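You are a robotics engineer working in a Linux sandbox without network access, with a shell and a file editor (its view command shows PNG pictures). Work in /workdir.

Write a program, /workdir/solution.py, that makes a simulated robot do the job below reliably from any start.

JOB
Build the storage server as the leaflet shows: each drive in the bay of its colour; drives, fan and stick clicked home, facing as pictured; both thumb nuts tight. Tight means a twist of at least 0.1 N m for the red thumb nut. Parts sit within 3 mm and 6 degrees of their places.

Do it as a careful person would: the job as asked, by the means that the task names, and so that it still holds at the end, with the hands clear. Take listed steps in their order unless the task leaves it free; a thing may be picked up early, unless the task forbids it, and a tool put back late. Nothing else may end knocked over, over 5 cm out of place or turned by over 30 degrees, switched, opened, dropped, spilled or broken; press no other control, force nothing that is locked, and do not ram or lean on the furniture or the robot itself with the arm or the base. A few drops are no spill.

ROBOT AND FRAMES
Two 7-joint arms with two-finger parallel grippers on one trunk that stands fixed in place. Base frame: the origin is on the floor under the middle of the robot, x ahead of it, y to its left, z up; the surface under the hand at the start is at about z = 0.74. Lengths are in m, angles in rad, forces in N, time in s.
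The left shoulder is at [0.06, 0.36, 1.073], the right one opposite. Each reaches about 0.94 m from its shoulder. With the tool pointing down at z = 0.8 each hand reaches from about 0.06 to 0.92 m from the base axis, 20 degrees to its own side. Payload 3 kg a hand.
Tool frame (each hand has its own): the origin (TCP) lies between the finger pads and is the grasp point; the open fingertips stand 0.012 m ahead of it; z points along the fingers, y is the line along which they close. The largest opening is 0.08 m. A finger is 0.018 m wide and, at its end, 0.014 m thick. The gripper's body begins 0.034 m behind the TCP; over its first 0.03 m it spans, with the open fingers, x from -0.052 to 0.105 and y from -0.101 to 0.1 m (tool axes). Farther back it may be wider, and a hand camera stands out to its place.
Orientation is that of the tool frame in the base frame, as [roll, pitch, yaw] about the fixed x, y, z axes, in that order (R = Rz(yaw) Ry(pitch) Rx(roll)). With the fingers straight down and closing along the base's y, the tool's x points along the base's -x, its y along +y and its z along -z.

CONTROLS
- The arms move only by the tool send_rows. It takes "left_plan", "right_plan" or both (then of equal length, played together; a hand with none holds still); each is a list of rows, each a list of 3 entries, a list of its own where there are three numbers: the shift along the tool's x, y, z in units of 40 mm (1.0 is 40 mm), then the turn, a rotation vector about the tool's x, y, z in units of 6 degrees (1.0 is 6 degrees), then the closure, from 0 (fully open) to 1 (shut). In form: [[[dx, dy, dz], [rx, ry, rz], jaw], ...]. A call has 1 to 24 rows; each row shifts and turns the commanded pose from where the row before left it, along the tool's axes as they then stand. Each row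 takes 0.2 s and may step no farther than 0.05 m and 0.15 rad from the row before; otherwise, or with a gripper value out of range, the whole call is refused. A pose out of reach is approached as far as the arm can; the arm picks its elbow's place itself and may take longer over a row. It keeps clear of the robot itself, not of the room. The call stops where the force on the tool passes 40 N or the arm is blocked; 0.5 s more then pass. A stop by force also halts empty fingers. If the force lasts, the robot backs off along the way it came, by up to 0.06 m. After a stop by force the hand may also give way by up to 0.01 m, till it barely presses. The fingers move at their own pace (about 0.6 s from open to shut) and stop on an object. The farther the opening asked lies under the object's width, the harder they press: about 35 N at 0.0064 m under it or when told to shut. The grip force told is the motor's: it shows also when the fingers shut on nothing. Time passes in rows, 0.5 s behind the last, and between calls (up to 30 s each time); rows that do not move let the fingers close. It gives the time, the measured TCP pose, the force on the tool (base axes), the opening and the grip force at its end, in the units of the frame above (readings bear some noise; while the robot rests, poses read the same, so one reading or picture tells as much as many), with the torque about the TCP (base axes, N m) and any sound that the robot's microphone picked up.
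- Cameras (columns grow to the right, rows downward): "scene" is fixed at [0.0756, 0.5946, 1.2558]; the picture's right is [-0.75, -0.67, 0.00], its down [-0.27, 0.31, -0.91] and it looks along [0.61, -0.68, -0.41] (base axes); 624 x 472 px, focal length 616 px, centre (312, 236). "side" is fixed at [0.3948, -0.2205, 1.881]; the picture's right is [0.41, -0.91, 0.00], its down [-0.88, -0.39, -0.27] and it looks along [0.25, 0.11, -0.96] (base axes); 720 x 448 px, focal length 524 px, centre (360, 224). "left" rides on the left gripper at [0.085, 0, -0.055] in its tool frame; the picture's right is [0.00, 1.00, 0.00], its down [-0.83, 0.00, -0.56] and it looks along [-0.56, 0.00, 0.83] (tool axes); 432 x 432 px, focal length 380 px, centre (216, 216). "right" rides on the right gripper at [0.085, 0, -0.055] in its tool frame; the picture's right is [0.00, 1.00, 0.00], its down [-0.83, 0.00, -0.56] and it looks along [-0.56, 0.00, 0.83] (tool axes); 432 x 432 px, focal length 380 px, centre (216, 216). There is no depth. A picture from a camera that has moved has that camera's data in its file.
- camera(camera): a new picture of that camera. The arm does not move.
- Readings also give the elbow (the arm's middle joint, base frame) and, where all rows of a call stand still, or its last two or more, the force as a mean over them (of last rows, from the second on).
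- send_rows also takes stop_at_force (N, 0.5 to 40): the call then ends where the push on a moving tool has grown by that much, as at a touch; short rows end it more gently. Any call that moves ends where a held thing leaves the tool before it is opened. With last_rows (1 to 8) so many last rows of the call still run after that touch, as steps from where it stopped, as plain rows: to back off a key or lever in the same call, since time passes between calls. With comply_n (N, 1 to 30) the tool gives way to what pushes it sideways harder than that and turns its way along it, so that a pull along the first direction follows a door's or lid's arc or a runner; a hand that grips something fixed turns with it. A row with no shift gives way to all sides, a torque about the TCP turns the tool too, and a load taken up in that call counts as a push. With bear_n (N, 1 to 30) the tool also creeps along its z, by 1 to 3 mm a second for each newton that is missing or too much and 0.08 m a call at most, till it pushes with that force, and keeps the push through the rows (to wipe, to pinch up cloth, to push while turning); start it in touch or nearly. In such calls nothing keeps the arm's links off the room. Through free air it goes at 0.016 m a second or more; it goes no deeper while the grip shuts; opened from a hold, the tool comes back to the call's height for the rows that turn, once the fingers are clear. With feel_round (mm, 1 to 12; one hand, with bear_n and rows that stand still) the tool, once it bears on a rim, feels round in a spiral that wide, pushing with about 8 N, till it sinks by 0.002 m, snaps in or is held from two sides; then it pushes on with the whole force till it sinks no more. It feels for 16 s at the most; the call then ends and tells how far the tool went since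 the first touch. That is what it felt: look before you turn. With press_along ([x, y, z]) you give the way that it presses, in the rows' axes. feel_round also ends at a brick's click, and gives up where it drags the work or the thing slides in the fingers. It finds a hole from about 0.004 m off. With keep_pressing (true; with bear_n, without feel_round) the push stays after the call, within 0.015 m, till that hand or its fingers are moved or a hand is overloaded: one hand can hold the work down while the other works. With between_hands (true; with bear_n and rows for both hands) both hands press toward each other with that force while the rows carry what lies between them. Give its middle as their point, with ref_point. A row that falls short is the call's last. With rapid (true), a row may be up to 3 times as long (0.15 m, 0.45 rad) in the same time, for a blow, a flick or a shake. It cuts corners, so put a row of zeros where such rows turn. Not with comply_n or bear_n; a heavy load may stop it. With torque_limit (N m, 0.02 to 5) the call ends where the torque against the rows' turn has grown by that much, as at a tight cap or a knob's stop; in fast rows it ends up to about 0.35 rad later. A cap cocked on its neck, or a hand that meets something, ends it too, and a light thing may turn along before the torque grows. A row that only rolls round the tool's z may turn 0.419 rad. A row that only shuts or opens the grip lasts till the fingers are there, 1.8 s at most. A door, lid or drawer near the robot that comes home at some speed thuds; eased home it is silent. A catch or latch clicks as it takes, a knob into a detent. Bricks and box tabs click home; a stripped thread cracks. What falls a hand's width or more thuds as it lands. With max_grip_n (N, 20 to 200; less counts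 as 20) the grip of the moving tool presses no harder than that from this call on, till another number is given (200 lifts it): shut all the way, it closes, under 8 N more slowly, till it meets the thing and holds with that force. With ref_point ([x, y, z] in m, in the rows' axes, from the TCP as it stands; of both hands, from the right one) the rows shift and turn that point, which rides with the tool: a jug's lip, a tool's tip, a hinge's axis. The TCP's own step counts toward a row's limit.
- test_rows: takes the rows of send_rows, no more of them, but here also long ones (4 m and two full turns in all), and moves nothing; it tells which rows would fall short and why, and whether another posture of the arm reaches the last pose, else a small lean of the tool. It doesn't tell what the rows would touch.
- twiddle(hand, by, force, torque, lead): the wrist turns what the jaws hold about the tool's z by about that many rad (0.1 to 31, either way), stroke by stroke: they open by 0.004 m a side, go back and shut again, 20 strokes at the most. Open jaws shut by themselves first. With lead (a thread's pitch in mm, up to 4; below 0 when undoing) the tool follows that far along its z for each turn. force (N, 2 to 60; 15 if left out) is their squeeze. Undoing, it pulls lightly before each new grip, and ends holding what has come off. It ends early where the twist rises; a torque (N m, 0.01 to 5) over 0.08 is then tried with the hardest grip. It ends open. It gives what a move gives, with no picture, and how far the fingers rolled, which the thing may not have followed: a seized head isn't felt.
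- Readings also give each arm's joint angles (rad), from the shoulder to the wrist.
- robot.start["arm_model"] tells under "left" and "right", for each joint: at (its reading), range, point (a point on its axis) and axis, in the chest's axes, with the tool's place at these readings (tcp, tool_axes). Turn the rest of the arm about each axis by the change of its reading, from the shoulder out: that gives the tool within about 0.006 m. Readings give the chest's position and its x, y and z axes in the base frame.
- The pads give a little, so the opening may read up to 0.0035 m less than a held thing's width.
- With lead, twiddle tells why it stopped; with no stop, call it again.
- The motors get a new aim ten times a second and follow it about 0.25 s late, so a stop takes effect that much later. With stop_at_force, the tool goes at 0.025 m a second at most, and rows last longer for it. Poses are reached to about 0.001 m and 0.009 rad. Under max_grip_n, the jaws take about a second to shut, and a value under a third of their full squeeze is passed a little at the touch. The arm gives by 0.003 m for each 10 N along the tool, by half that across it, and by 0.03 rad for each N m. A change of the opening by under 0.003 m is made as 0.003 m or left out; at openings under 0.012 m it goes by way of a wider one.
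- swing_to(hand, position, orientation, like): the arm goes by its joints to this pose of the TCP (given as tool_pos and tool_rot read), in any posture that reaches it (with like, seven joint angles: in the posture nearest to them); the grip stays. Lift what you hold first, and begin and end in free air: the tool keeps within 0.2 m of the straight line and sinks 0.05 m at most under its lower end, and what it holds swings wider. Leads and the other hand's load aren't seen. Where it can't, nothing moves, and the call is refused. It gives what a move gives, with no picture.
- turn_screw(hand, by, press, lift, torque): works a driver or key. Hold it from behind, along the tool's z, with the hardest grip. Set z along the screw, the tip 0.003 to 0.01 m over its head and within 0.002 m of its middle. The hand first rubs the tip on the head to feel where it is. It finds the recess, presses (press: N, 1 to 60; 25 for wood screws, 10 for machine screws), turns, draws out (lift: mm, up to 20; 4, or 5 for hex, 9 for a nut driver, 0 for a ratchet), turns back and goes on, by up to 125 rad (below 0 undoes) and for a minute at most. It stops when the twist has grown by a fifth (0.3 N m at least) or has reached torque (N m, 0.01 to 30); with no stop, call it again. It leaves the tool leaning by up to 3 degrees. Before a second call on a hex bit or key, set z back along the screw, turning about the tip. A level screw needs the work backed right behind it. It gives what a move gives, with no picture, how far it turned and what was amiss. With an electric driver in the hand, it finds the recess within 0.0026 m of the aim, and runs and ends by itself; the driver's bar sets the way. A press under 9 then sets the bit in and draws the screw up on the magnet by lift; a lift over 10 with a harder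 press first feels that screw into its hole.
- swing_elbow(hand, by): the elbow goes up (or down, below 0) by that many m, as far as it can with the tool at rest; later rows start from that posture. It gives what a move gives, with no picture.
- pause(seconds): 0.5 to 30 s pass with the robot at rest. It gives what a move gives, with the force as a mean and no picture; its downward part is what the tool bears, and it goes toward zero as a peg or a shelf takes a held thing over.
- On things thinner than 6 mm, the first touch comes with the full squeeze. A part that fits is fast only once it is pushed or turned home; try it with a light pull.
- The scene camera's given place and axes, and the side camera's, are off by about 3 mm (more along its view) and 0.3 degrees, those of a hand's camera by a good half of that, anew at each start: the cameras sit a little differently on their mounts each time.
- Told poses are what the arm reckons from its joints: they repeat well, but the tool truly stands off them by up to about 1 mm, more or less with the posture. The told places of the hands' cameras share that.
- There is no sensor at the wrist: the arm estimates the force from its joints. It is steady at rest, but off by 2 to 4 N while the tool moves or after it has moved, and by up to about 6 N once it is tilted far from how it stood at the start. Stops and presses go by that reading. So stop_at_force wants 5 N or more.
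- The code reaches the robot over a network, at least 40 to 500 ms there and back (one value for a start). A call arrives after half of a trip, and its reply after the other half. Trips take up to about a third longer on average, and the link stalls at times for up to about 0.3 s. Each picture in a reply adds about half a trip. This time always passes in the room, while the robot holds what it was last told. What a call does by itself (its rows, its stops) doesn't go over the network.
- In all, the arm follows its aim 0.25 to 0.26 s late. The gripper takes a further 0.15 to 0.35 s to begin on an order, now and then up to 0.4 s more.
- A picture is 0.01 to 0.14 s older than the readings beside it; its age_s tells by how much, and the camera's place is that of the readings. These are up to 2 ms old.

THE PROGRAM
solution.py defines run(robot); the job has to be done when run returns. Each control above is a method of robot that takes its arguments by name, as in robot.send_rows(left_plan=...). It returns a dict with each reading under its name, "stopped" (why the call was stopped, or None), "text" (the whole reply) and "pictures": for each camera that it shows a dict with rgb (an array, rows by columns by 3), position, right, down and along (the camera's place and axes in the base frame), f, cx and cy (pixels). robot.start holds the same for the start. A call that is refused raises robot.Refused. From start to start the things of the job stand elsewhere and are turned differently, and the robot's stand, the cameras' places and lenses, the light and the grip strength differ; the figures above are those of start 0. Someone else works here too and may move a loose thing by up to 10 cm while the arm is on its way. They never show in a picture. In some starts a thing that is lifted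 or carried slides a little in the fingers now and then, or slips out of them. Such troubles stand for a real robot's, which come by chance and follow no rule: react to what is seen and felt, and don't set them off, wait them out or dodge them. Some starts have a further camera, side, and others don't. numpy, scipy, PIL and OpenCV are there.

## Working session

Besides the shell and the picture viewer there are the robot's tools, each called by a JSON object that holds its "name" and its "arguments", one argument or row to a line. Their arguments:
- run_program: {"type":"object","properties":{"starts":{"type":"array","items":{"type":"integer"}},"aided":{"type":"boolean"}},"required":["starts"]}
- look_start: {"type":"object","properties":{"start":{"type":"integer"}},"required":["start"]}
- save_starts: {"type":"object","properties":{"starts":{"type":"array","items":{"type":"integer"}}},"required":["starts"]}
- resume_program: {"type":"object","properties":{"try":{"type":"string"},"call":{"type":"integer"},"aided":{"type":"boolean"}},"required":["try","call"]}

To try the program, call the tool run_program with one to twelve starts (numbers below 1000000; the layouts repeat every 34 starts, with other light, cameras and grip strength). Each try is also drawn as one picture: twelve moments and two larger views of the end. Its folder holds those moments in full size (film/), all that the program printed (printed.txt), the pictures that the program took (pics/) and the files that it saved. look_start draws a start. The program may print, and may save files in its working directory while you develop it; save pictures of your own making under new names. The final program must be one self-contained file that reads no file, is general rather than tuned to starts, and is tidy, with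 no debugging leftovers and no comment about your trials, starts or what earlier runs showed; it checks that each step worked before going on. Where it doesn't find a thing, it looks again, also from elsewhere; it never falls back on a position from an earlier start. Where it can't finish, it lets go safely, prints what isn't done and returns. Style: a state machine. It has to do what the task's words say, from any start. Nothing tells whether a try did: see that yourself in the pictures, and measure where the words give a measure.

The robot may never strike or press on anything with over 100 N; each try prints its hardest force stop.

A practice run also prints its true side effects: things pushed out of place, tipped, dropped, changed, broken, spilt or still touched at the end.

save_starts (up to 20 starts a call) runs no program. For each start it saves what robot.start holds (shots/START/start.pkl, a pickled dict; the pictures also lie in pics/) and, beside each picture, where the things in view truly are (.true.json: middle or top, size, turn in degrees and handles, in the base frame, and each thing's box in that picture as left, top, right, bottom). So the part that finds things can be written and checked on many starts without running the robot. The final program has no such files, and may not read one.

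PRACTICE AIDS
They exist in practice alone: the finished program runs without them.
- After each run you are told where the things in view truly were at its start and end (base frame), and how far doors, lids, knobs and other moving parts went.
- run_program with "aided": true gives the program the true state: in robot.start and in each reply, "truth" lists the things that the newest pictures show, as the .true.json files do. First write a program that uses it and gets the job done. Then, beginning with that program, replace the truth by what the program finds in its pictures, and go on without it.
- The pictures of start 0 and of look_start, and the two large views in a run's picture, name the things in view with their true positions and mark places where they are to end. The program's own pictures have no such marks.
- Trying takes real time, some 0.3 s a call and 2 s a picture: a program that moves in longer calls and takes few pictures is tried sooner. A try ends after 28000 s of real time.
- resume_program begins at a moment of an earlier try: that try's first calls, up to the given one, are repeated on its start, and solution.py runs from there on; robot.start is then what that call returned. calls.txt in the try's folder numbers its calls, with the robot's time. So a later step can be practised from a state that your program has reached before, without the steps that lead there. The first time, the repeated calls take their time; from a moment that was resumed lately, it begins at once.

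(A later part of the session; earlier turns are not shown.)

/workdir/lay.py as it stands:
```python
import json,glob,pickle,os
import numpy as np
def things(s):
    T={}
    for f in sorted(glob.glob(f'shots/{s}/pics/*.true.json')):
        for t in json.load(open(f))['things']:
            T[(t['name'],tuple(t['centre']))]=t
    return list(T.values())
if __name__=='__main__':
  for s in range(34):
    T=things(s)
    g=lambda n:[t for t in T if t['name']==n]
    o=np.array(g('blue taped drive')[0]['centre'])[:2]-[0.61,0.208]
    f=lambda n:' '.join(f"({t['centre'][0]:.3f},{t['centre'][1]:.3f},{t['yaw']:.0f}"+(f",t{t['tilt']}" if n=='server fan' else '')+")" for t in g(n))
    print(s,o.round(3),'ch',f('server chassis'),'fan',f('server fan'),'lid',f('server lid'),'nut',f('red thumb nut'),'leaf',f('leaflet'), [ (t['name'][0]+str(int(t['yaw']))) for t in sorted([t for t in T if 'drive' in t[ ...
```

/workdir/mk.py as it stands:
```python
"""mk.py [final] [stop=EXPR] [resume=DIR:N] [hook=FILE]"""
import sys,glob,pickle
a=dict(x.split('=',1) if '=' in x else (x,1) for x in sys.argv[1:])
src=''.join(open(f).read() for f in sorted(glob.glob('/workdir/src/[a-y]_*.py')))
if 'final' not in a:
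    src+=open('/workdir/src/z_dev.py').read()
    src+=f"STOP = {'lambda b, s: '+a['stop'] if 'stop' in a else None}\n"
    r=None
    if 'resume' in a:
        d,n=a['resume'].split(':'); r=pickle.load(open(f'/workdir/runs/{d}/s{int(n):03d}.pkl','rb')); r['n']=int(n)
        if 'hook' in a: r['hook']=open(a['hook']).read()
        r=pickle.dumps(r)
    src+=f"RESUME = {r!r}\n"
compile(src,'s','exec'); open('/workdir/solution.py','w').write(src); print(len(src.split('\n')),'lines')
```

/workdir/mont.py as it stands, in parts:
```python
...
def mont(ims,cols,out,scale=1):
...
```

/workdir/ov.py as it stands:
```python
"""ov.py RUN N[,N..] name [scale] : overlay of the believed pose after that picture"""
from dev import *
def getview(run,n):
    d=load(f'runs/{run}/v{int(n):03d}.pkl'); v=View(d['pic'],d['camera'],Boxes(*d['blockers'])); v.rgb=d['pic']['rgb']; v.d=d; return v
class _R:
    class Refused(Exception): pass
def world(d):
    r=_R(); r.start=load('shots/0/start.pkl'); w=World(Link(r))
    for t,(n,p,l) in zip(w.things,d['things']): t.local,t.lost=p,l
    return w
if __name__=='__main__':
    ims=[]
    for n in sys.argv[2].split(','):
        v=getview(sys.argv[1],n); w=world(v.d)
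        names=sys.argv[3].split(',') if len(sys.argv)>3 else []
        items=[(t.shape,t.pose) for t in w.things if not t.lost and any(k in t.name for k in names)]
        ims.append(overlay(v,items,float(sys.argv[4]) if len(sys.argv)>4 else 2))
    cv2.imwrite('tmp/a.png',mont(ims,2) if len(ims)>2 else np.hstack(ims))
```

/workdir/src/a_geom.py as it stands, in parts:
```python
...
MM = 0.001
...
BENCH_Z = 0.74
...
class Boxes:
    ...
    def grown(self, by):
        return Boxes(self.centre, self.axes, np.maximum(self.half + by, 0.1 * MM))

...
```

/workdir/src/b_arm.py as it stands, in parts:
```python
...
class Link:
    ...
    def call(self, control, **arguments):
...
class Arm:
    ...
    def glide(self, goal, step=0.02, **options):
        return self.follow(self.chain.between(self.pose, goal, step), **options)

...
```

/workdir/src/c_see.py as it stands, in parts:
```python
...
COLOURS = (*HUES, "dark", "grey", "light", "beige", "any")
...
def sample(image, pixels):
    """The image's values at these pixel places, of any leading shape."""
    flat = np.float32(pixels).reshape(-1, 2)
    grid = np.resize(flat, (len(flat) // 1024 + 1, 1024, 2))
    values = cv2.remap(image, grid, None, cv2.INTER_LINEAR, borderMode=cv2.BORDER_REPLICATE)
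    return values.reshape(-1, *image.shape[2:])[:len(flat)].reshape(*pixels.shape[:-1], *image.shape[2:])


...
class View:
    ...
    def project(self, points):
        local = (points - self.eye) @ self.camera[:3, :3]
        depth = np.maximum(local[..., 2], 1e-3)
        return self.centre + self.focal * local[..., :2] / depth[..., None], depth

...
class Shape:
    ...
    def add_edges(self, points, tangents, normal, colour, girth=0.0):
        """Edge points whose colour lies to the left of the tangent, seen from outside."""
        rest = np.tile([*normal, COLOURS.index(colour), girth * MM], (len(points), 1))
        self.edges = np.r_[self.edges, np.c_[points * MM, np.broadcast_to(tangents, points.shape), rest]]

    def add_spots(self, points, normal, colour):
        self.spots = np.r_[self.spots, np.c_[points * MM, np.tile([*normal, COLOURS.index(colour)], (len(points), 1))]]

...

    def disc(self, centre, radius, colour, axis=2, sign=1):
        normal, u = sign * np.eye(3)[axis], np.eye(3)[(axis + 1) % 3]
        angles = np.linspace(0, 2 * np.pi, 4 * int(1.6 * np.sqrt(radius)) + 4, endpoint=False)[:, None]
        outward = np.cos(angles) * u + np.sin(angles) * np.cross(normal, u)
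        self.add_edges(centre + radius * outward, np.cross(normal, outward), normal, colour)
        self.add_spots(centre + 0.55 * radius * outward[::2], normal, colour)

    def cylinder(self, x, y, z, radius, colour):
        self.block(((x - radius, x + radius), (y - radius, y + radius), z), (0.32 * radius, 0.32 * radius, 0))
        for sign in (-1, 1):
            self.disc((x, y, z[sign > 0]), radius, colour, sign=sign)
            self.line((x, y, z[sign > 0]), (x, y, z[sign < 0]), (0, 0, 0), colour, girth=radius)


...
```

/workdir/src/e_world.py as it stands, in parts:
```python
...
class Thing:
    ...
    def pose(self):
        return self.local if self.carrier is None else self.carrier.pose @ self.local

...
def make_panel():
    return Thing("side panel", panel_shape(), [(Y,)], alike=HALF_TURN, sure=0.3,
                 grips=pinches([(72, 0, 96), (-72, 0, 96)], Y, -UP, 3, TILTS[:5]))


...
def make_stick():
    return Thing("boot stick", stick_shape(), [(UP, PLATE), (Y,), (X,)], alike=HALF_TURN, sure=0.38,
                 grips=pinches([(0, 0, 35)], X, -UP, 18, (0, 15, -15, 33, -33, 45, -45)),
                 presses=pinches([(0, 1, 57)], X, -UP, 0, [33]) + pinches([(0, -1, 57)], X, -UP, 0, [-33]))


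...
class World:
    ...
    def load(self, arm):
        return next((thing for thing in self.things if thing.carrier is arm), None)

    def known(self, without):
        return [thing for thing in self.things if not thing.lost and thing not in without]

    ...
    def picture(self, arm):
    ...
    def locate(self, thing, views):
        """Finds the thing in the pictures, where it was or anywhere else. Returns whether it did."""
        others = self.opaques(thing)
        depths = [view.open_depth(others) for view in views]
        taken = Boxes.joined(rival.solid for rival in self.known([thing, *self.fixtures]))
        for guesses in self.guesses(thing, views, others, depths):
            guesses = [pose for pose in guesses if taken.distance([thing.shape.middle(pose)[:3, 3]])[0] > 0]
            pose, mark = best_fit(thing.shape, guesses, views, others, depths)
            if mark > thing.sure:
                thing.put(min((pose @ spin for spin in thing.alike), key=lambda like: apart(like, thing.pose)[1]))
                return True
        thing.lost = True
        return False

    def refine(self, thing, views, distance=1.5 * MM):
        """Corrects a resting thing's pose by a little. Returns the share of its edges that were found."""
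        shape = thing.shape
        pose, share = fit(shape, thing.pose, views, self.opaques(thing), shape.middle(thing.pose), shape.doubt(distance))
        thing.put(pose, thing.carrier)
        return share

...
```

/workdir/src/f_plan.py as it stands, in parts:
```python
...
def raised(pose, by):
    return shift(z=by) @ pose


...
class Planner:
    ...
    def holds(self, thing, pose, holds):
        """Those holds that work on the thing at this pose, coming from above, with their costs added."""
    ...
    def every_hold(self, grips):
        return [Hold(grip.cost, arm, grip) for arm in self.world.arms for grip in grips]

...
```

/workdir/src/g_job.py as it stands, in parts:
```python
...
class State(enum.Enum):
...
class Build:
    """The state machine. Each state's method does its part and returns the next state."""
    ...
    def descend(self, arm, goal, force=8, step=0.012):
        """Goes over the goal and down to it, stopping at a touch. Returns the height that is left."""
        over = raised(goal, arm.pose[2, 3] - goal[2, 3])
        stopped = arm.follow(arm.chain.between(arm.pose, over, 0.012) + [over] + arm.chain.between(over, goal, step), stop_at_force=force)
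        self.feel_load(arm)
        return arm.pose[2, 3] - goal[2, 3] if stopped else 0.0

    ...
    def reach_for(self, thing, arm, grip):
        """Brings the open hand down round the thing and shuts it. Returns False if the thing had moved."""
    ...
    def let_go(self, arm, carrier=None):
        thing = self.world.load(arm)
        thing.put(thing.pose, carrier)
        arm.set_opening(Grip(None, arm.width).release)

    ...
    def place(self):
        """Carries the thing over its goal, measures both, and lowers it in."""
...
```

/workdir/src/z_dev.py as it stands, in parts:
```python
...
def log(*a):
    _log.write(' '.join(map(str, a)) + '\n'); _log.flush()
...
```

View /workdir/tmp/a.png

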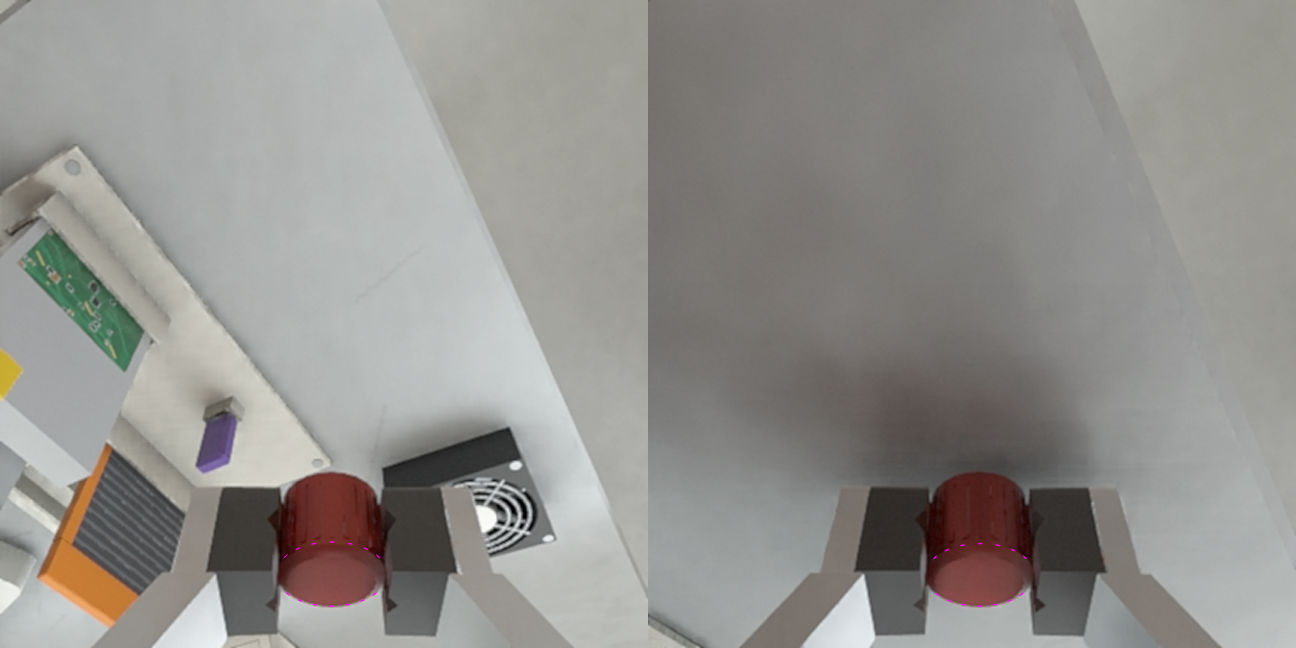

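{"name": "run_program", "arguments": {
  "starts": [28],
  "aided": true
}}

```text
start 28: the program ran to its end; ended at 134 s after 46 calls; force stops 0; side effects: none; picture: runs/015_start28/film.png
truly, at the start (base frame, m): server chassis middle [0.629, 0.017, 0.812], turned 89.0 degrees; dust filter middle [0.725, 0.295, 0.792], turned -90.0 degrees; clear side panel middle [0.586, -0.27, 0.795], turned -90.0 degrees; clear side panel middle [0.634, -0.27, 0.795], turned -90.0 degrees; server lid middle [0.826, -0.362, 0.754], turned -50.0 degrees; red taped drive middle [0.61, 0.261, 0.794], turned -90.0 degrees; yellow taped drive middle [0.61, 0.355, 0.794], turned -90.0 degrees; green taped drive middle [0.61, 0.214, 0.794], turned -90.0 degrees; blue taped drive middle [0.61, 0.308, 0.794], turned -90.0 degrees; server fan middle [0.812, 0.078, 0.752], turned -91.0 degrees; red thumb nut middle [0.541, 0.178, 0.747], turned 136.0 degrees; red thumb nut middle [0.785, -0.033, 0.747], turned -99.0 degrees; purple boot stick middle [0.71, 0.355, 0.765], turned -90.0 degrees
truly, at the end (base frame, m): server chassis middle [0.629, 0.017, 0.812], turned 89.0 degrees; dust filter middle [0.725, 0.295, 0.792], turned -90.0 degrees; clear side panel middle [0.586, -0.27, 0.795], turned -90.0 degrees; clear side panel middle [0.634, -0.27, 0.795], turned -90.0 degrees; server lid middle [0.826, -0.362, 0.754], turned -50.0 degrees; red taped drive middle [0.61, 0.261, 0.794], turned -90.0 degrees; yellow taped drive middle [0.61, 0.355, 0.794], turned -90.0 degrees; green taped drive middle [0.61, 0.214, 0.794], turned -90.0 degrees; blue taped drive middle [0.61, 0.308, 0.794], turned -90.0 degrees; server fan middle [0.812, 0.078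, 0.752], turned -91.0 degrees; red thumb nut middle [0.541, 0.178, 0.747], turned 136.0 degrees; red thumb nut middle [0.785, -0.033, 0.747], turned -99.0 degrees; purple boot stick middle [0.71, 0.355, 0.765], turned -90.0 degrees
SURVEY: not found: boot stick
CHOOSE: no way to move the fan
CHOOSE: no way to move the fan
CHOOSE: no way to move the fan
CHOOSE: no way to move the fan
CHOOSE: no way to move the fan
```

```bash
cd /workdir && export OMP_NUM_THREADS=1 OPENBLAS_NUM_THREADS=1 && grep -n "locate boot" runs/015_start28/log.txt; python - <<'E'
p='src/c_see.py'; s=open(p).read()
s=s.replace('''        rest = np.tile([*normal, COLOURS.index(colour), girth * MM], (len(points), 1))
        self.edges = np.r_[self.edges, np.c_[points * MM, np.broadcast_to(tangents, points.shape), rest]]''','''        ways = [np.broadcast_to(way, points.shape) for way in (tangents, normal)]
        rest = np.tile([COLOURS.index(colour), girth * MM], (len(points), 1))
        self.edges = np.r_[self.edges, np.hstack([points * MM, *ways, rest])]''')
s=s.replace('''    def disc(self, centre, radius, colour, axis=2, sign=1):
''','''    def disc(self, centre, radius, colour, axis=2, sign=1, rim=False):
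''')
s=s.replace('''        self.add_spots(centre + 0.55 * radius * outward[::2], normal, colour)
''','''        self.add_spots(centre + 0.55 * radius * outward[::2], normal, colour)
        if rim:
            self.add_edges(centre + radius * outward, np.cross(outward, normal), outward, colour)
''')
s=s.replace("self.disc((x, y, z[sign > 0]), radius, colour, sign=sign)","self.disc((x, y, z[sign > 0]), radius, colour, sign=sign, rim=sign < 0)")
open(p,'w').write(s)
E
python mk.py "stop=b.aligned and s=='pick'"
```

```text
25:      locate boot stick False [0.33, 0.18, 0.21] (0.0,0.0,-740.0 h-90.0 l0.0) d[0. 0. 0.][0. 0. 0.] 1.8s
44:      locate boot stick False [0.37, 0.08, 0.17] (0.0,0.0,-740.0 h-90.0 l0.0) d[0. 0. 0.][0. 0. 0.] 2.2s
60:      locate boot stick False [0.37, 0.11, 0.28] (0.0,0.0,-740.0 h-90.0 l0.0) d[0. 0. 0.][0. 0. 0.] 1.1s
72:      locate boot stick True [0.38] (708.8,354.9,4.5 h-91.5 l1.3) d 1.0s
1661 lines
```

{"name": "run_program", "arguments": {
  "starts": [0],
  "aided": true
}}

```text
start 0: the program ran to its end; ended at 170 s after 59 calls; force stops 0; side effects: none; picture: runs/016_start0/film.png
truly, at the start (base frame, m): server chassis middle [0.834, -0.164, 0.812], turned 95.0 degrees; dust filter middle [0.775, 0.145, 0.792], turned -90.0 degrees; clear side panel middle [0.636, -0.42, 0.795], turned -90.0 degrees; clear side panel middle [0.684, -0.42, 0.795], turned -90.0 degrees; server lid middle [0.815, -0.464, 0.754], turned 74.0 degrees; red taped drive middle [0.66, 0.111, 0.794], turned -90.0 degrees; yellow taped drive middle [0.66, 0.205, 0.794], turned -90.0 degrees; green taped drive middle [0.66, 0.064, 0.794], turned -90.0 degrees; blue taped drive middle [0.66, 0.158, 0.794], turned -90.0 degrees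; server fan middle [0.704, 0.298, 0.752], turned -61.0 degrees; red thumb nut middle [0.596, 0.226, 0.747], turned -63.0 degrees; red thumb nut middle [0.576, -0.333, 0.747], turned 96.0 degrees; purple boot stick middle [0.76, 0.205, 0.765], turned -90.0 degrees
truly, at the end (base frame, m): server chassis middle [0.653, -0.132, 0.812], turned -93.0 degrees; dust filter middle [0.775, 0.145, 0.792], turned -90.0 degrees; clear side panel middle [0.636, -0.42, 0.795], turned -90.0 degrees; clear side panel middle [0.684, -0.42, 0.795], turned -90.0 degrees; server lid middle [0.815, -0.464, 0.754], turned 74.0 degrees; red taped drive middle [0.66, 0.111, 0.794], turned -90.0 degrees; yellow taped drive middle [0.66, 0.205, 0.794], turned -90.0 degrees; green taped drive middle [0.66, 0.064, 0.794], turned -90.0 degrees; blue taped drive middle [0.66, 0.158, 0.794], turned -90.0 degrees; server fan middle [0.704, 0.298, 0.752], turned -61.0 degrees; red thumb nut middle [0.596, 0.226, 0.747], turned -63.0 degrees; red thumb nut middle [0.576, -0.333, 0.747], turned 96.0 degrees; purple boot stick middle [0.76, 0.205, 0.765], turned -90.0 degrees; leaflet middle [1.064, -0.099, 0.873], turned -90.0 degrees
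truly, parts that move: shipping carton right flap turns from 0 (shut) to 200 (open) degrees: 150 at the start, 150 to 150 on the way, 150 at the end
```

```bash
cd /workdir && grep -v "^   #" runs/016_start0/log.txt | cut -c1-160 | head -70; sed -n '/^SLIDE/,$p' runs/016_start0/log.txt | cut -c1-160
```

```text
SURVEY 
      locate bench True [0.76] (562.3,-150.5,-1.2 h-90.0 l0.1) d 1.6s
      locate leaflet True [0.67] (966.7,-99.4,1.7 h-90.1 l0.0) d 1.2s
      locate chassis True [0.67] (820.1,-165.8,-0.1 h95.2 l0.0) d 2.6s
      locate lid True [0.79] (814.6,-465.0,1.4 h-105.9 l0.0) d 2.0s
      locate panel rack False [0.6] (0.0,0.0,-740.0 h-90.0 l0.0) d[0. 0. 0.][0. 0. 0.] 1.5s
      locate blue drive True [0.67] (658.8,157.0,4.7 h-90.1 l0.3) d 1.0s
      locate green drive True [0.69] (658.9,62.3,4.0 h-90.1 l0.8) d 1.3s
      locate yellow drive True [0.67] (658.1,204.3,4.7 h-90.0 l0.5) d 1.7s
      locate red drive True [0.68] (659.1,111.2,4.5 h-90.0 l0.6) d 1.3s
      locate dust filter True [0.63] (773.5,144.3,3.0 h-89.8 l0.4) d 1.2s
      locate boot stick True [0.42] (760.2,205.1,3.3 h-98.3 l1.5) d 0.9s
      locate rack True [0.7] (659.0,134.0,-0.2 h-90.0 l0.0) d 3.5s
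      locate side panel False  (0.0,0.0,-740.0 h-90.0 l0.0) d[0. 0. 0.][0. 0. 0.] 0.1s
      locate side panel False  (0.0,0.0,-740.0 h-90.0 l0.0) d[0. 0. 0.][0. 0. 0.] 0.1s
      locate fan True [0.79] (722.3,261.5,12.0 h-2.1 l89.9) d 1.0s
      locate thumb nut True [0.87] (575.4,-333.8,-0.9 h-84.2 l0.0) d 0.4s
      locate thumb nut True [0.86] (595.3,225.6,-0.2 h-97.4 l0.0) d 0.3s
      locate panel rack True [0.76] (661.7,-421.0,-0.7 h-90.0 l0.0) d 3.1s
      locate side panel True [0.77] (635.4,-420.8,1.7 h-89.8 l1.5) d 0.3s
      locate side panel True [0.77] (635.4,-420.8,1.7 h-89.8 l1.5) d 0.3s
CHOOSE 
SLIDE 
      locate chassis True [0.71] (820.4,-164.8,0.8 h95.2 l0.1) d[ 1.  -0.4  0.9][-0.1  0.  -0. ] 0.4s
      locate chassis True [0.62] (820.5,-164.8,0.8 h95.2 l0.1) d[-0.  -0.1 -0. ][-0.   0.1 -0. ] 0.4s
      locate chassis True [0.35, 0.69] (664.2,-132.6,1.1 h-104.0 l0.0) d[ 0.9 -5.4  2.4][ -0.1   0.2 -14.3] 1.7s
CHOOSE 
SLIDE 
      locate chassis True [0.69] (664.5,-133.1,0.6 h-104.0 l0.0) d[ 0.4  0.4 -0.5][-0. -0.  0.] 0.3s
      locate chassis True [0.64] (664.5,-132.7,1.0 h-104.0 l0.1) d[-0.3 -0.1  0.4][ 0.   0.1 -0. ] 0.5s
      locate chassis True [0.68] (665.8,-132.6,0.6 h-96.4 l0.0) d[ 1.1 -1.2  2.2][-0.1 -0.  -5.3] 0.4s
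CHOOSE 
SLIDE 
      locate chassis True [0.69] (665.7,-132.5,0.9 h-96.4 l0.0) d[-0.  -0.2  0.2][ 0.  0. -0.] 0.4s
      locate chassis True [0.63] (665.9,-132.4,0.6 h-96.4 l0.0) d[-0.2  0.2 -0.2][0. 0. 0.] 0.5s
      locate chassis True [0.69] (666.5,-133.3,0.9 h-92.7 l0.1) d[ 0.7 -1.   1.6][-0.   0.1 -1.5] 0.7s
CHOOSE 
   plan blue drive seat left cost2.21 tool(658.8,157.5,90.7 h-90.1 l30.3) goal(664.3,-181.2,28.9 h-92.7 l0.1)  0.1s
PICK blue drive
END done=0 real 148s cpu 33s sim 170s
SLIDE 
   #25 t91 l 24  p[546.4 422.9 409.4] F[ 0.5 -0.8 -0.3] gap80.0 
   #26 t94 l 12  p[448.3 498.6 380.3] F[ 0.5 -1.9  0. ] gap80.0 
   #27 t98 r 18  p[ 820.9 -181.6  186.9] F[-1.  -0.6  0.1] gap80.0 
   #28 picture right
      locate chassis True [0.71] (820.4,-164.8,0.8 h95.2 l0.1) d[ 1.  -0.4  0.9][-0.1  0.  -0. ] 0.4s
   #29 t103 r 10 {'stop_at_force': 10} p[ 822.6 -180.4   99.1] F[-0.4 -0.8  0.5] gap80.0 
   #30 picture right
      locate chassis True [0.62] (820.5,-164.8,0.8 h95.2 l0.1) d[-0.  -0.1 -0. ][-0.   0.1 -0. ] 0.4s
   #31 t106 r 6 {'stop_at_force': 10} p[ 821.8 -181.3   58.5] F[-0.7 -0.2  0.9] gap80.0 
   #32 t108 r 2  p[ 820.9 -181.6   58.1] F[-6.9 -0.9  7.1] gap76.8 left_mean force: [-0.2, 0.54, -0.48] | right_mean force: [-2.18, -0.67, 2.31]
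   #33 t114 r 24  p[ 769.8 -158.7   56.9] F[ 0.6 -5.9 -3.2] gap80.0 
   #34 t119 r 24  p[ 770.3 -138.3   56.8] F[-2.2  2.3 -0.8] gap80.0 
   #35 t125 r 24  p[ 730.4 -127.3   57.2] F[ 3.6 -1.  -2. ] gap80.0 
   #36 t127 r 8  p[ 669.4 -115.4   56.6] F[-2.  -4.  -1.1] gap80.0 
   #37 t128 r 2  p[ 668.7 -114.9   59.4] F[ 0.5  0.2 -0.6] gap80.0 left_mean force: [-0.03, -0.08, 0.13] | right_mean force: [1.5, -0.19, -4.58]
   #38 t131 r 12  p[ 669.  -115.7  185.9] F[-1.1  0.8 -0.6] gap80.0 
   #39 picture right
      locate chassis True [0.35, 0.69] (664.2,-132.6,1.1 h-104.0 l0.0) d[ 0.9 -5.4  2.4][ -0.1   0.2 -14.3] 1.7s
CHOOSE 
SLIDE 
   #40 t135 r 4  p[ 668.8 -117.2  187.5] F[ 0.4 -0.3 -0.4] gap80.0 
   #41 picture right
      locate chassis True [0.69] (664.5,-133.1,0.6 h-104.0 l0.0) d[ 0.4  0.4 -0.5][-0. -0.  0.] 0.3s
   #42 t140 r 10 {'stop_at_force': 10} p[ 668.8 -118.7   98.9] F[-1.5  0.8  1.4] gap80.0 
   #43 picture right
      locate chassis True [0.64] (664.5,-132.7,1.0 h-104.0 l0.1) d[-0.3 -0.1  0.4][ 0.   0.1 -0. ] 0.5s
   #44 t143 r 6 {'stop_at_force': 10} p[ 668.  -116.6   58.1] F[-0.7  0.7  1.4] gap80.0 
   #45 t145 r 2  p[ 668.  -116.6   58.2] F[1.  1.1 1. ] gap76.8 left_mean force: [-0.63, -0.16, -0.17] | right_mean force: [-0.88, 1.0, 1.91]
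   #46 t147 r 6  p[ 667.4 -115.5   56.4] F[-4.   0.1 -0.6] gap78.6 
   #47 t148 r 2  p[ 668.1 -114.6   58.7] F[-3.7  0.5 -1. ] gap80.0 left_mean force: [-0.28, -0.5, 0.05] | right_mean force: [-3.34, 0.4, -2.5]
   #48 t152 r 12  p[ 667.  -115.1  187.5] F[-1.8 -1.1  0.8] gap80.0 
   #49 picture right
      locate chassis True [0.68] (665.8,-132.6,0.6 h-96.4 l0.0) d[ 1.1 -1.2  2.2][-0.1 -0.  -5.3] 0.4s
CHOOSE 
SLIDE 
   #50 t153 r 2  p[ 667.6 -116.5  186.9] F[-0.8 -0.8  1.1] gap80.0 
   #51 picture right
      locate chassis True [0.69] (665.7,-132.5,0.9 h-96.4 l0.0) d[-0.  -0.2  0.2][ 0.  0. -0.] 0.4s
   #52 t159 r 10 {'stop_at_force': 10} p[ 667.7 -116.9   98.7] F[-1.  -0.5  0.8] gap80.0 
   #53 picture right
      locate chassis True [0.63] (665.9,-132.4,0.6 h-96.4 l0.0) d[-0.2  0.2 -0.2][0. 0. 0.] 0.5s
   #54 t162 r 6 {'stop_at_force': 10} p[ 667.4 -116.    58.4] F[-0.7 -0.9 -0.7] gap80.0 
   #55 t164 r 2  p[ 667.2 -116.1   58. ] F[-0.6  0.1 -0.7] gap76.8 left_mean force: [-0.77, -0.38, -0.05] | right_mean force: [-0.79, -0.59, -0.04]
   #56 t165 r 4  p[ 667.9 -116.5   57.2] F[-4.5 -0.5 -0.3] gap77.4 
   #57 t167 r 2  p[ 668.  -116.5   57.3] F[-1.8  0.8 -0.1] gap80.0 left_mean force: [-0.75, -0.37, -0.06] | right_mean force: [-2.34, 0.64, -0.57]
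   #58 t170 r 12  p[ 667.3 -115.9  188.2] F[-1.1 -1.2 -1.4] gap80.0 
   #59 picture right
      locate chassis True [0.69] (666.5,-133.3,0.9 h-92.7 l0.1) d[ 0.7 -1.   1.6][-0.   0.1 -1.5] 0.7s
CHOOSE 
   plan blue drive seat left cost2.21 tool(658.8,157.5,90.7 h-90.1 l30.3) goal(664.3,-181.2,28.9 h-92.7 l0.1)  0.1s
PICK blue drive
END done=0 real 148s cpu 33s sim 170s
```

```bash
cd /workdir && export OMP_NUM_THREADS=1 OPENBLAS_NUM_THREADS=1 && ls runs/016_start0/ && python - <<'E'
p='src/e_world.py'; s=open(p).read()
s=s.replace("for rival in self.known([thing, *self.fixtures]))","for rival in self.known([thing, *self.fixtures])).grown(4 * MM)")
s=s.replace("sure=0.38","sure=0.3")
open(p,'w').write(s)
E
cat > h1.py <<'E'
def exp(self):
    w=self.world; th=w.fan; self.thing=th
    hs=[h for h in self.planner.holds(th,th.pose,self.planner.every_hold(th.grips))]
    log([(h.arm.side,round(h.cost,2),h.grip.wedged) for h in hs])
    _,arm,grip=hs[0]
    for k in range(2):
        self.reach_for(th,arm,grip)
        p=arm.pose
        arm.glide(raised(p,0.03),0.006); w.picture(arm)
        self.descend(arm,raised(p,-0.002),6,0.003)
        self.let_go(arm)
        self.link.call('pause',seconds=1)
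        for i in range(4):
            arm.glide(raised(arm.pose,0.006),0.002); self.link.call('pause',seconds=0.5)
        arm.glide(raised(arm.pose,0.02),0.004)
        w.locate(th,[w.picture(arm)])
        if th.pose[2,3]>BENCH_Z+0.02: break
    return State.DONE
Build.choose=exp
E
python mk.py resume=016_start0:24 hook=h1.py
```

```text
calls.txt
film
film.png
log.txt
pics
printed.txt
s024.pkl
s039.pkl
s049.pkl
s059.pkl
solution.py
v004.pkl
v006.pkl
v011.pkl
v013.pkl
v015.pkl
v017.pkl
v022.pkl
v024.pkl
v028.pkl
v030.pkl
v039.pkl
v041.pkl
v043.pkl
v049.pkl
v051.pkl
v053.pkl
v059.pkl
1661 lines
```

{"name": "resume_program", "arguments": {
  "try": "016_start0",
  "call": 24,
  "aided": true
}}

```text
start 0: the program ran to its end; ended at 158 s after 43 calls; force stops 0; side effects: none; picture: runs/017_start0/film.png
truly, at the start (base frame, m): server chassis middle [0.834, -0.164, 0.812], turned 95.0 degrees; dust filter middle [0.775, 0.145, 0.792], turned -90.0 degrees; clear side panel middle [0.636, -0.42, 0.795], turned -90.0 degrees; clear side panel middle [0.684, -0.42, 0.795], turned -90.0 degrees; server lid middle [0.815, -0.464, 0.754], turned 74.0 degrees; red taped drive middle [0.66, 0.111, 0.794], turned -90.0 degrees; yellow taped drive middle [0.66, 0.205, 0.794], turned -90.0 degrees; green taped drive middle [0.66, 0.064, 0.794], turned -90.0 degrees; blue taped drive middle [0.66, 0.158, 0.794], turned -90.0 degrees; server fan middle [0.704, 0.298, 0.752], turned -61.0 degrees; red thumb nut middle [0.596, 0.226, 0.747], turned -63.0 degrees; red thumb nut middle [0.576, -0.333, 0.747], turned 96.0 degrees; purple boot stick middle [0.76, 0.205, 0.765], turned -90.0 degrees
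truly, at the end (base frame, m): server chassis middle [0.834, -0.164, 0.812], turned 95.0 degrees; dust filter middle [0.775, 0.145, 0.792], turned -90.0 degrees; clear side panel middle [0.636, -0.42, 0.795], turned -90.0 degrees; clear side panel middle [0.684, -0.42, 0.795], turned -90.0 degrees; server lid middle [0.815, -0.464, 0.754], turned 74.0 degrees; red taped drive middle [0.66, 0.111, 0.794], turned -90.0 degrees; yellow taped drive middle [0.66, 0.205, 0.794], turned -90.0 degrees; green taped drive middle [0.66, 0.064, 0.794], turned -90.0 degrees; blue taped drive middle [0.66, 0.158, 0.794], turned -90.0 degrees; server fan middle [0.705, 0.298, 0.752], turned -61.0 degrees; red thumb nut middle [0.596, 0.226, 0.747], turned -63.0 degrees; red thumb nut middle [0.576, -0.333, 0.747], turned 96.0 degrees; purple boot stick middle [0.76, 0.205, 0.765], turned -90.0 degrees
```

```bash
cd /workdir && cut -c1-140 runs/017_start0/log.txt; export OMP_NUM_THREADS=1; python ov.py 017_start0 $(ls runs/017_start0/v*.pkl | sed 's/.*v0*\([0-9]*\).pkl/\1/' | sed -n '3p;4p' | paste -sd,) fan 1.5
```

```text
[('left', np.float64(1.19), True), ('left', np.float64(1.19), True), ('left', np.float64(1.2), True), ('left', np.float64(1.2), True), ('lef
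   #25 t87 l 24  p[717.9 285.2 302.1] F[ 0.1 -1.   0. ] gap80.0 
   #26 t91 l 17  p[702.3 295.8 186.9] F[-0.6 -0.2  1.4] gap80.0 
   #27 picture left
      locate fan True [0.82] (723.3,261.9,10.9 h-76.4 l89.0) d[-1.1  1.  -0.1][ 0.1  0.9 -0.4] 0.3s
   #28 t98 l 13 {'stop_at_force': 10} p[704.3 296.8  59.2] F[-1.7 -0.9  0. ] gap80.0 
   #29 picture left
      locate fan True [0.78] (722.9,261.4,12.6 h-96.7 l89.8) d[ 1.7 -0.6 -0.2][-0.1 -0.8  0.1] 0.1s
   #30 t101 l 6 {'stop_at_force': 32} p[704.5 296.9  23.4] F[0.5 1.  6.5] gap80.0 
   #31 t103 l 2  p[703.7 297.4  20.9] F[-1.7 -0.1  2.3] gap79.6 left_mean force: [-0.21, -0.11, 2.03] | right_mean force: [0.18, -0.99, -0.5
   #32 t104 l 6  p[703.6 297.3  50.4] F[ 0.1  0.4 -2.1] gap79.6 
   #33 picture left
   #34 t108 l 13 {'stop_at_force': 6} p[704.7 297.9  20.7] F[-0.4  0.   0.2] gap79.6 stopped in row 13 (left hand): the force on the tool ch
   #35 t110 l 2  p[704.7 297.9  20.7] F[-0.5 -0.1  0.3] gap80.0 left_mean force: [-0.42, -0.09, 0.45] | right_mean force: [-0.05, -1.09, -0.
   #36 t112 r pause {'seconds': 1} p[ 451.4 -500.8  378.1] F[-0.1 -1.1 -0.6] gap80.0 left_mean force: [-0.42, -0.02, 0.46] | right_mean forc
   #37 t113 l 4  p[704.7 298.   26.8] F[-1.1  0.2 -1.8] gap80.0 
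   #38 t114 r pause {'seconds': 0.5} p[ 451.4 -500.8  378.1] F[-0.1 -0.9 -0.5] gap80.0 left_mean force: [-1.18, 0.1, -1.24] | right_mean for
   #39 t116 l 4  p[704.7 297.9  32.8] F[-0.4 -0.6 -1.4] gap80.0 
   #40 t117 r pause {'seconds': 0.5} p[ 451.4 -500.8  378.1] F[ 0.  -1.1 -0.5] gap80.0 left_mean force: [-0.6, -0.43, -1.38] | right_mean fo
   #41 t118 l 4  p[704.6 297.8  38.6] F[-1.  -1.1 -2.3] gap80.0 
   #42 t119 r pause {'seconds': 0.5} p[ 451.4 -500.8  378.1] F[-0.1 -1.3 -0.4] gap80.0 left_mean force: [-0.92, -1.01, -2.33] | right_mean f
   #43 t121 l 4  p[704.1 297.9  45. ] F[-0.8 -0.5 -1.8] gap80.0 
   #44 t122 r pause {'seconds': 0.5} p[ 451.4 -500.8  378.1] F[-0.1 -1.1 -0.5] gap80.0 left_mean force: [-0.73, -0.51, -1.95] | right_mean f
   #45 t124 l 6  p[704.5 298.1  64.4] F[-1.  -0.5 -2.1] gap80.0 
   #46 picture left
      locate fan True [0.78] (724.1,261.7,12.4 h-95.8 l89.8) d[-0.2 -0.7 -1. ][-0.1  0.1  0.2] 0.2s
   #47 t126 l 6  p[705.6 296.8 187.4] F[-1.1  0.4 -0.5] gap80.0 
   #48 picture left
      locate fan True [0.82] (724.2,262.2,11.0 h-88.2 l89.0) d[-1.4  0.3  0.3][ 0.1  0.8 -0.4] 0.1s
   #49 t133 l 13 {'stop_at_force': 10} p[706.1 297.8  59.8] F[ 0.3 -0.1  0.8] gap80.0 
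   #50 picture left
      locate fan True [0.78] (723.9,261.7,12.5 h-95.8 l89.8) d[ 1.5 -0.5 -0.3][-0.1 -0.8  0.4] 0.2s
   #51 t136 l 6 {'stop_at_force': 32} p[706.1 297.2  23.8] F[0.1 0.3 3.1] gap80.0 
   #52 t137 l 2  p[705.5 297.2  21.2] F[-0.9  0.2  0.7] gap79.6 left_mean force: [-0.4, 0.18, 2.5] | right_mean force: [0.21, -1.17, 0.29]
   #53 t139 l 6  p[705.3 297.   50.8] F[-1.  -0.9 -2.9] gap79.6 
   #54 picture left
   #55 t143 l 13 {'stop_at_force': 6} p[705.9 298.2  21. ] F[-0.8  0.   0.5] gap79.6 stopped in row 13 (left hand): the force on the tool ch
   #56 t144 l 2  p[705.9 298.1  21. ] F[-0.9 -0.2  0.6] gap80.0 left_mean force: [-0.89, -0.27, 0.77] | right_mean force: [0.22, -1.03, 0.2]
   #57 t146 r pause {'seconds': 1} p[ 451.4 -500.8  378.1] F[ 0.2 -1.   0.3] gap80.0 left_mean force: [-0.92, -0.33, 0.73] | right_mean forc
   #58 t147 l 4  p[705.7 298.2  27.1] F[-1.7 -0.8 -1.7] gap80.0 
   #59 t148 r pause {'seconds': 0.5} p[ 451.4 -500.8  378.1] F[ 0.2 -1.   0.2] gap80.0 left_mean force: [-1.73, -0.71, -1.28] | right_mean f
   #60 t150 l 4  p[706.  298.3  33. ] F[-1.1 -0.2 -0.9] gap80.0 
   #61 t151 r pause {'seconds': 0.5} p[ 451.4 -500.8  378.1] F[ 0.2 -0.8  0.2] gap80.0 left_mean force: [-1.39, -0.44, -1.14] | right_mean f
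   #62 t152 l 4  p[705.8 298.2  38.7] F[-1.2 -0.2 -1.5] gap80.0 
   #63 t154 r pause {'seconds': 0.5} p[ 451.4 -500.8  378.1] F[ 0.3 -0.9  0.3] gap80.0 left_mean force: [-1.27, 0.06, -1.62] | right_mean fo
   #64 t155 l 4  p[705.8 298.4  44.8] F[-1.1 -0.6 -2.3] gap80.0 
   #65 t156 r pause {'seconds': 0.5} p[ 451.4 -500.8  378.1] F[ 0.2 -0.9  0.3] gap80.0 left_mean force: [-0.96, -0.53, -2.31] | right_mean f
   #66 t158 l 6  p[705.6 297.7  64.4] F[-1.6  0.8 -0.9] gap80.0 
   #67 picture left
      locate fan True [0.79] (724.9,262.0,12.2 h-111.8 l89.7) d[-0.8 -1.  -0.8][-0.1  0.2 -0. ] 0.2s
END done=0 real 61s cpu 3s sim 158s
```

View /workdir/tmp/a.png

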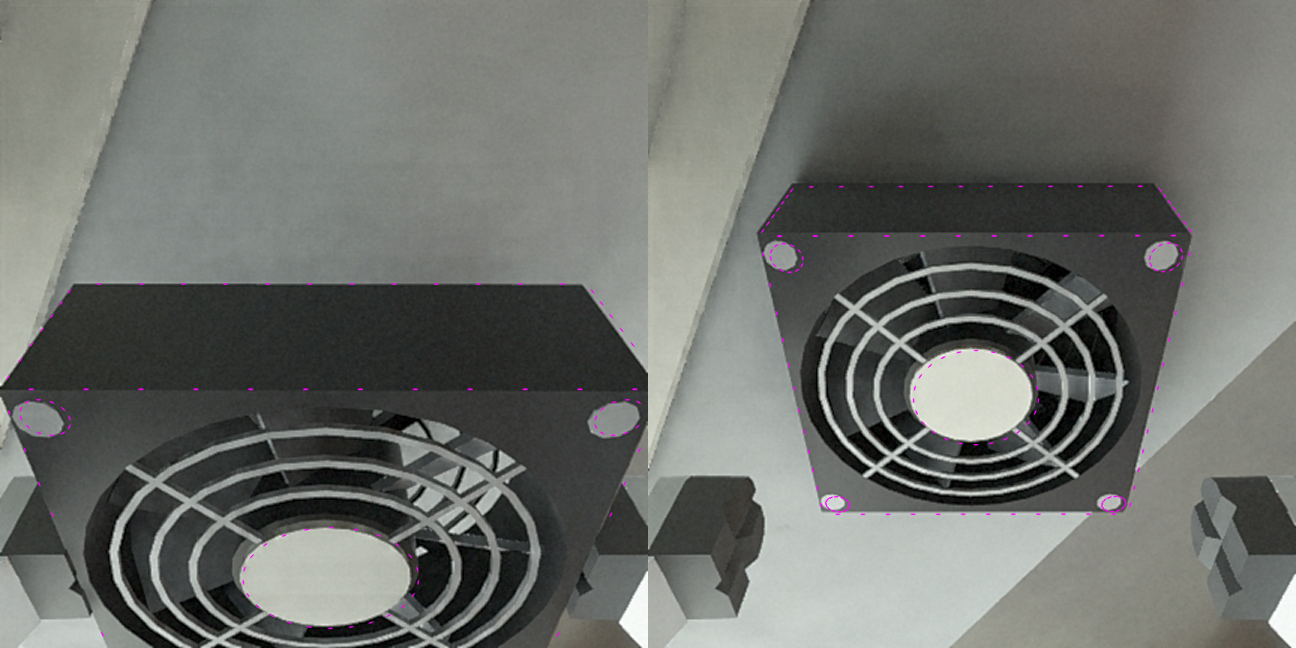

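```bash
cd /workdir && export OMP_NUM_THREADS=1 && sed -i 's/cv2.imwrite(.tmp\/a.png.,mont(ims,2) if len(ims)>2 else np.hstack(ims))/mont(ims,min(len(ims),int(sys.argv[5]) if len(sys.argv)>5 else 2),"tmp\/a.png")/' ov.py && cat > t20.py <<'E'
from ov import *
ims=[]
for n,x in ((27,0),(29,0),(48,0)):
    v=getview('017_start0',n); w=world(v.d); w.refine(w.fan,[v]); T=w.fan.pose
    g=np.stack(np.meshgrid([x*MM],np.linspace(-45,45,450)*MM,np.linspace(85,-5,450)*MM,indexing='ij'),-1)[0].transpose(1,0,2)
    im=sample(np.float32(v.rgb),v.project(place(T,g))[0]); ims.append(np.uint8(np.clip(im/110,0,1)**0.8*255)[:,:,::-1])
mont(ims,3,'tmp/a.png')
E
python t20.py
```

```text
(no output)
```

View /workdir/tmp/a.png

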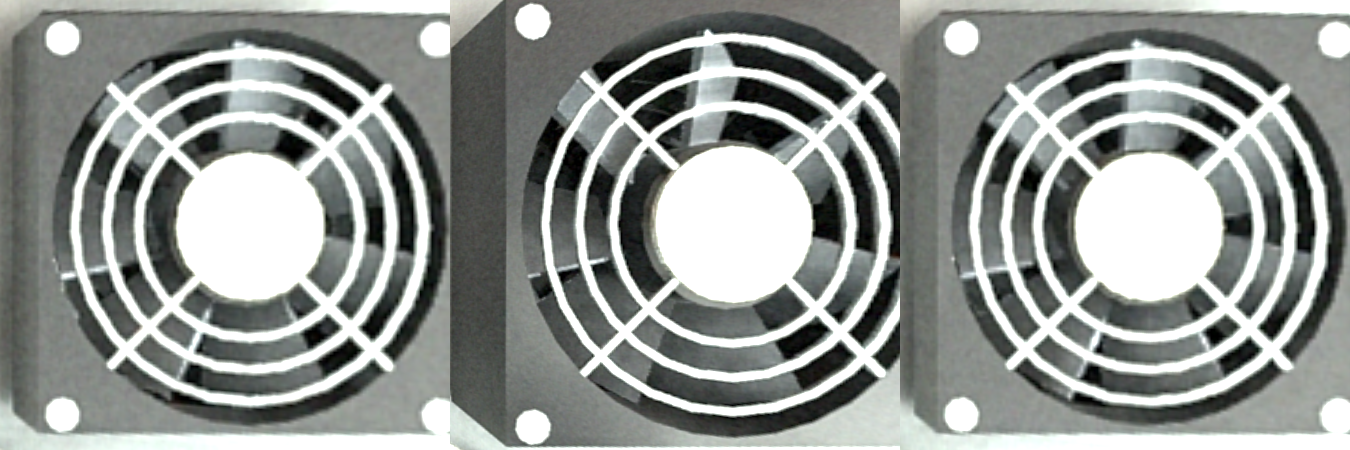

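```bash
cd /workdir && export OMP_NUM_THREADS=1 && cat t10.py | head -30; ls runs/011_start0 | head -30; cat shots/0/pics/000_side.true.json | python -c "
import json,sys
for t in json.load(sys.stdin)['things']:
    if 'fan' in t['name'] or 'stick' in t['name']: print(t)"
```

```text
from dev import *
import lay
B=shift(z=BENCH_Z); RK=shift(z=BENCH_Z+0.004)
flat=lambda s:shift(z=BENCH_Z+0.0135)@turn(y=-s*np.pi/2)@shift(z=-0.04)
yw=lambda a,st:np.arange(-90-a,-90+a+.01,st)*DEG
SPEC=[('bench',bench_shape(),None,yw(6,0.5),None),('chassis',chassis_shape(),[B],None,'server chassis')]+[(c,drive_shape(c),[RK],None,c+' taped drive') for c in BAYS]+[('filter',filter_shape(),[RK],None,'dust filter'),('stick',stick_shape(),[RK],None,'purple boot stick'),
 ('lid',lid_shape(),[B],None,'server lid'),('rack',rack_shape(),None,np.arange(4)*np.pi/2,None),('prack',panel_rack_shape(),None,np.arange(2)*np.pi/2,None),('leaflet',leaflet_shape(),None,yw(20,1),None),('fan',fan_shape(),[flat(1),flat(-1),RK],None,'server fan'),('nut',nut_shape(),[B],None,'red thumb nut'),('nut2',nut_shape(),[B],None,'red thumb nut')]
SPEC=[x for n in ('bench','leaflet','chassis','lid','prack',*BAYS,'filter','stick','rack','fan','nut','nut2') for x in SPEC if x[0]==n]
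def views(s):
    vs=[]
    for side in SIDES:
        ps=[load(f'runs/011_start{s}/{side}{i}.pkl') for i in (0,1)]
        off,q=calib(ps[:1])
        vs+=[mkview(p,off,p['gap']) for p in ps]
    return vs
if __name__=='__main__':
  for s in map(int,sys.argv[1:]):
    vs=views(s); found={}; T=lay.things(s); line=f'{s}: '; t=time.time()
    for name,sh,rests,yaws,tn in SPEC+[('fan2',)+SPEC[-3][1:],('nut3',)+SPEC[-1][1:]]:
        oth=Boxes.joined([a.opaque.at(b) for a,b in found.values()])
        dp=[v.open_depth(oth) for v in vs]
        g=outline_guesses(sh,yaws,vs,dp) if rests is None else [p for r in rests for p in colour_guesses(sh,r,vs,oth,dp)]
        pose,mark=best_fit(sh,g,vs,oth,dp); pose=np.eye(4) if pose is None else pose; found[name]=(sh,pose)
        c=sh.middle(pose)[:3,3]; e=[np.linalg.norm(c-t_['centre'])*1000 for t_ in T if t_['name']==tn]
        rel=inverse(found['bench'][1])@pose if name in('rack','prack') else pose
        line+=f'{name[:4]} {mark:.2f} '+(f'e{min(e):.0f}' if e else f'({rel[0,3]*1000:.0f},{rel[1,3]*1000:.0f},{heading(rel)/DEG:.1f})')+'|'
    print(line,f'{time.time()-t:.0f}s',flush=True)
    mont([overlay(v,list(found.values()),2) for v in vs],2,f'tmp/s{s}.png')
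calls.txt
film
film.png
left0.pkl
left1.pkl
pics
printed.txt
right0.pkl
right1.pkl
solution.py
{'name': 'server fan', 'centre': [0.704, 0.298, 0.752], 'size': [0.025, 0.08, 0.08], 'yaw': -61.0, 'tilt': 90, 'foot_top_z': [0.74, 0.765], 'box': [193, 132, 230, 170]}
{'name': 'purple boot stick', 'centre': [0.76, 0.205, 0.765], 'size': [0.018, 0.009, 0.042], 'yaw': -90.0, 'tilt': 0, 'foot_top_z': [0.744, 0.786], 'box': [252, 138, 262, 148]}
```

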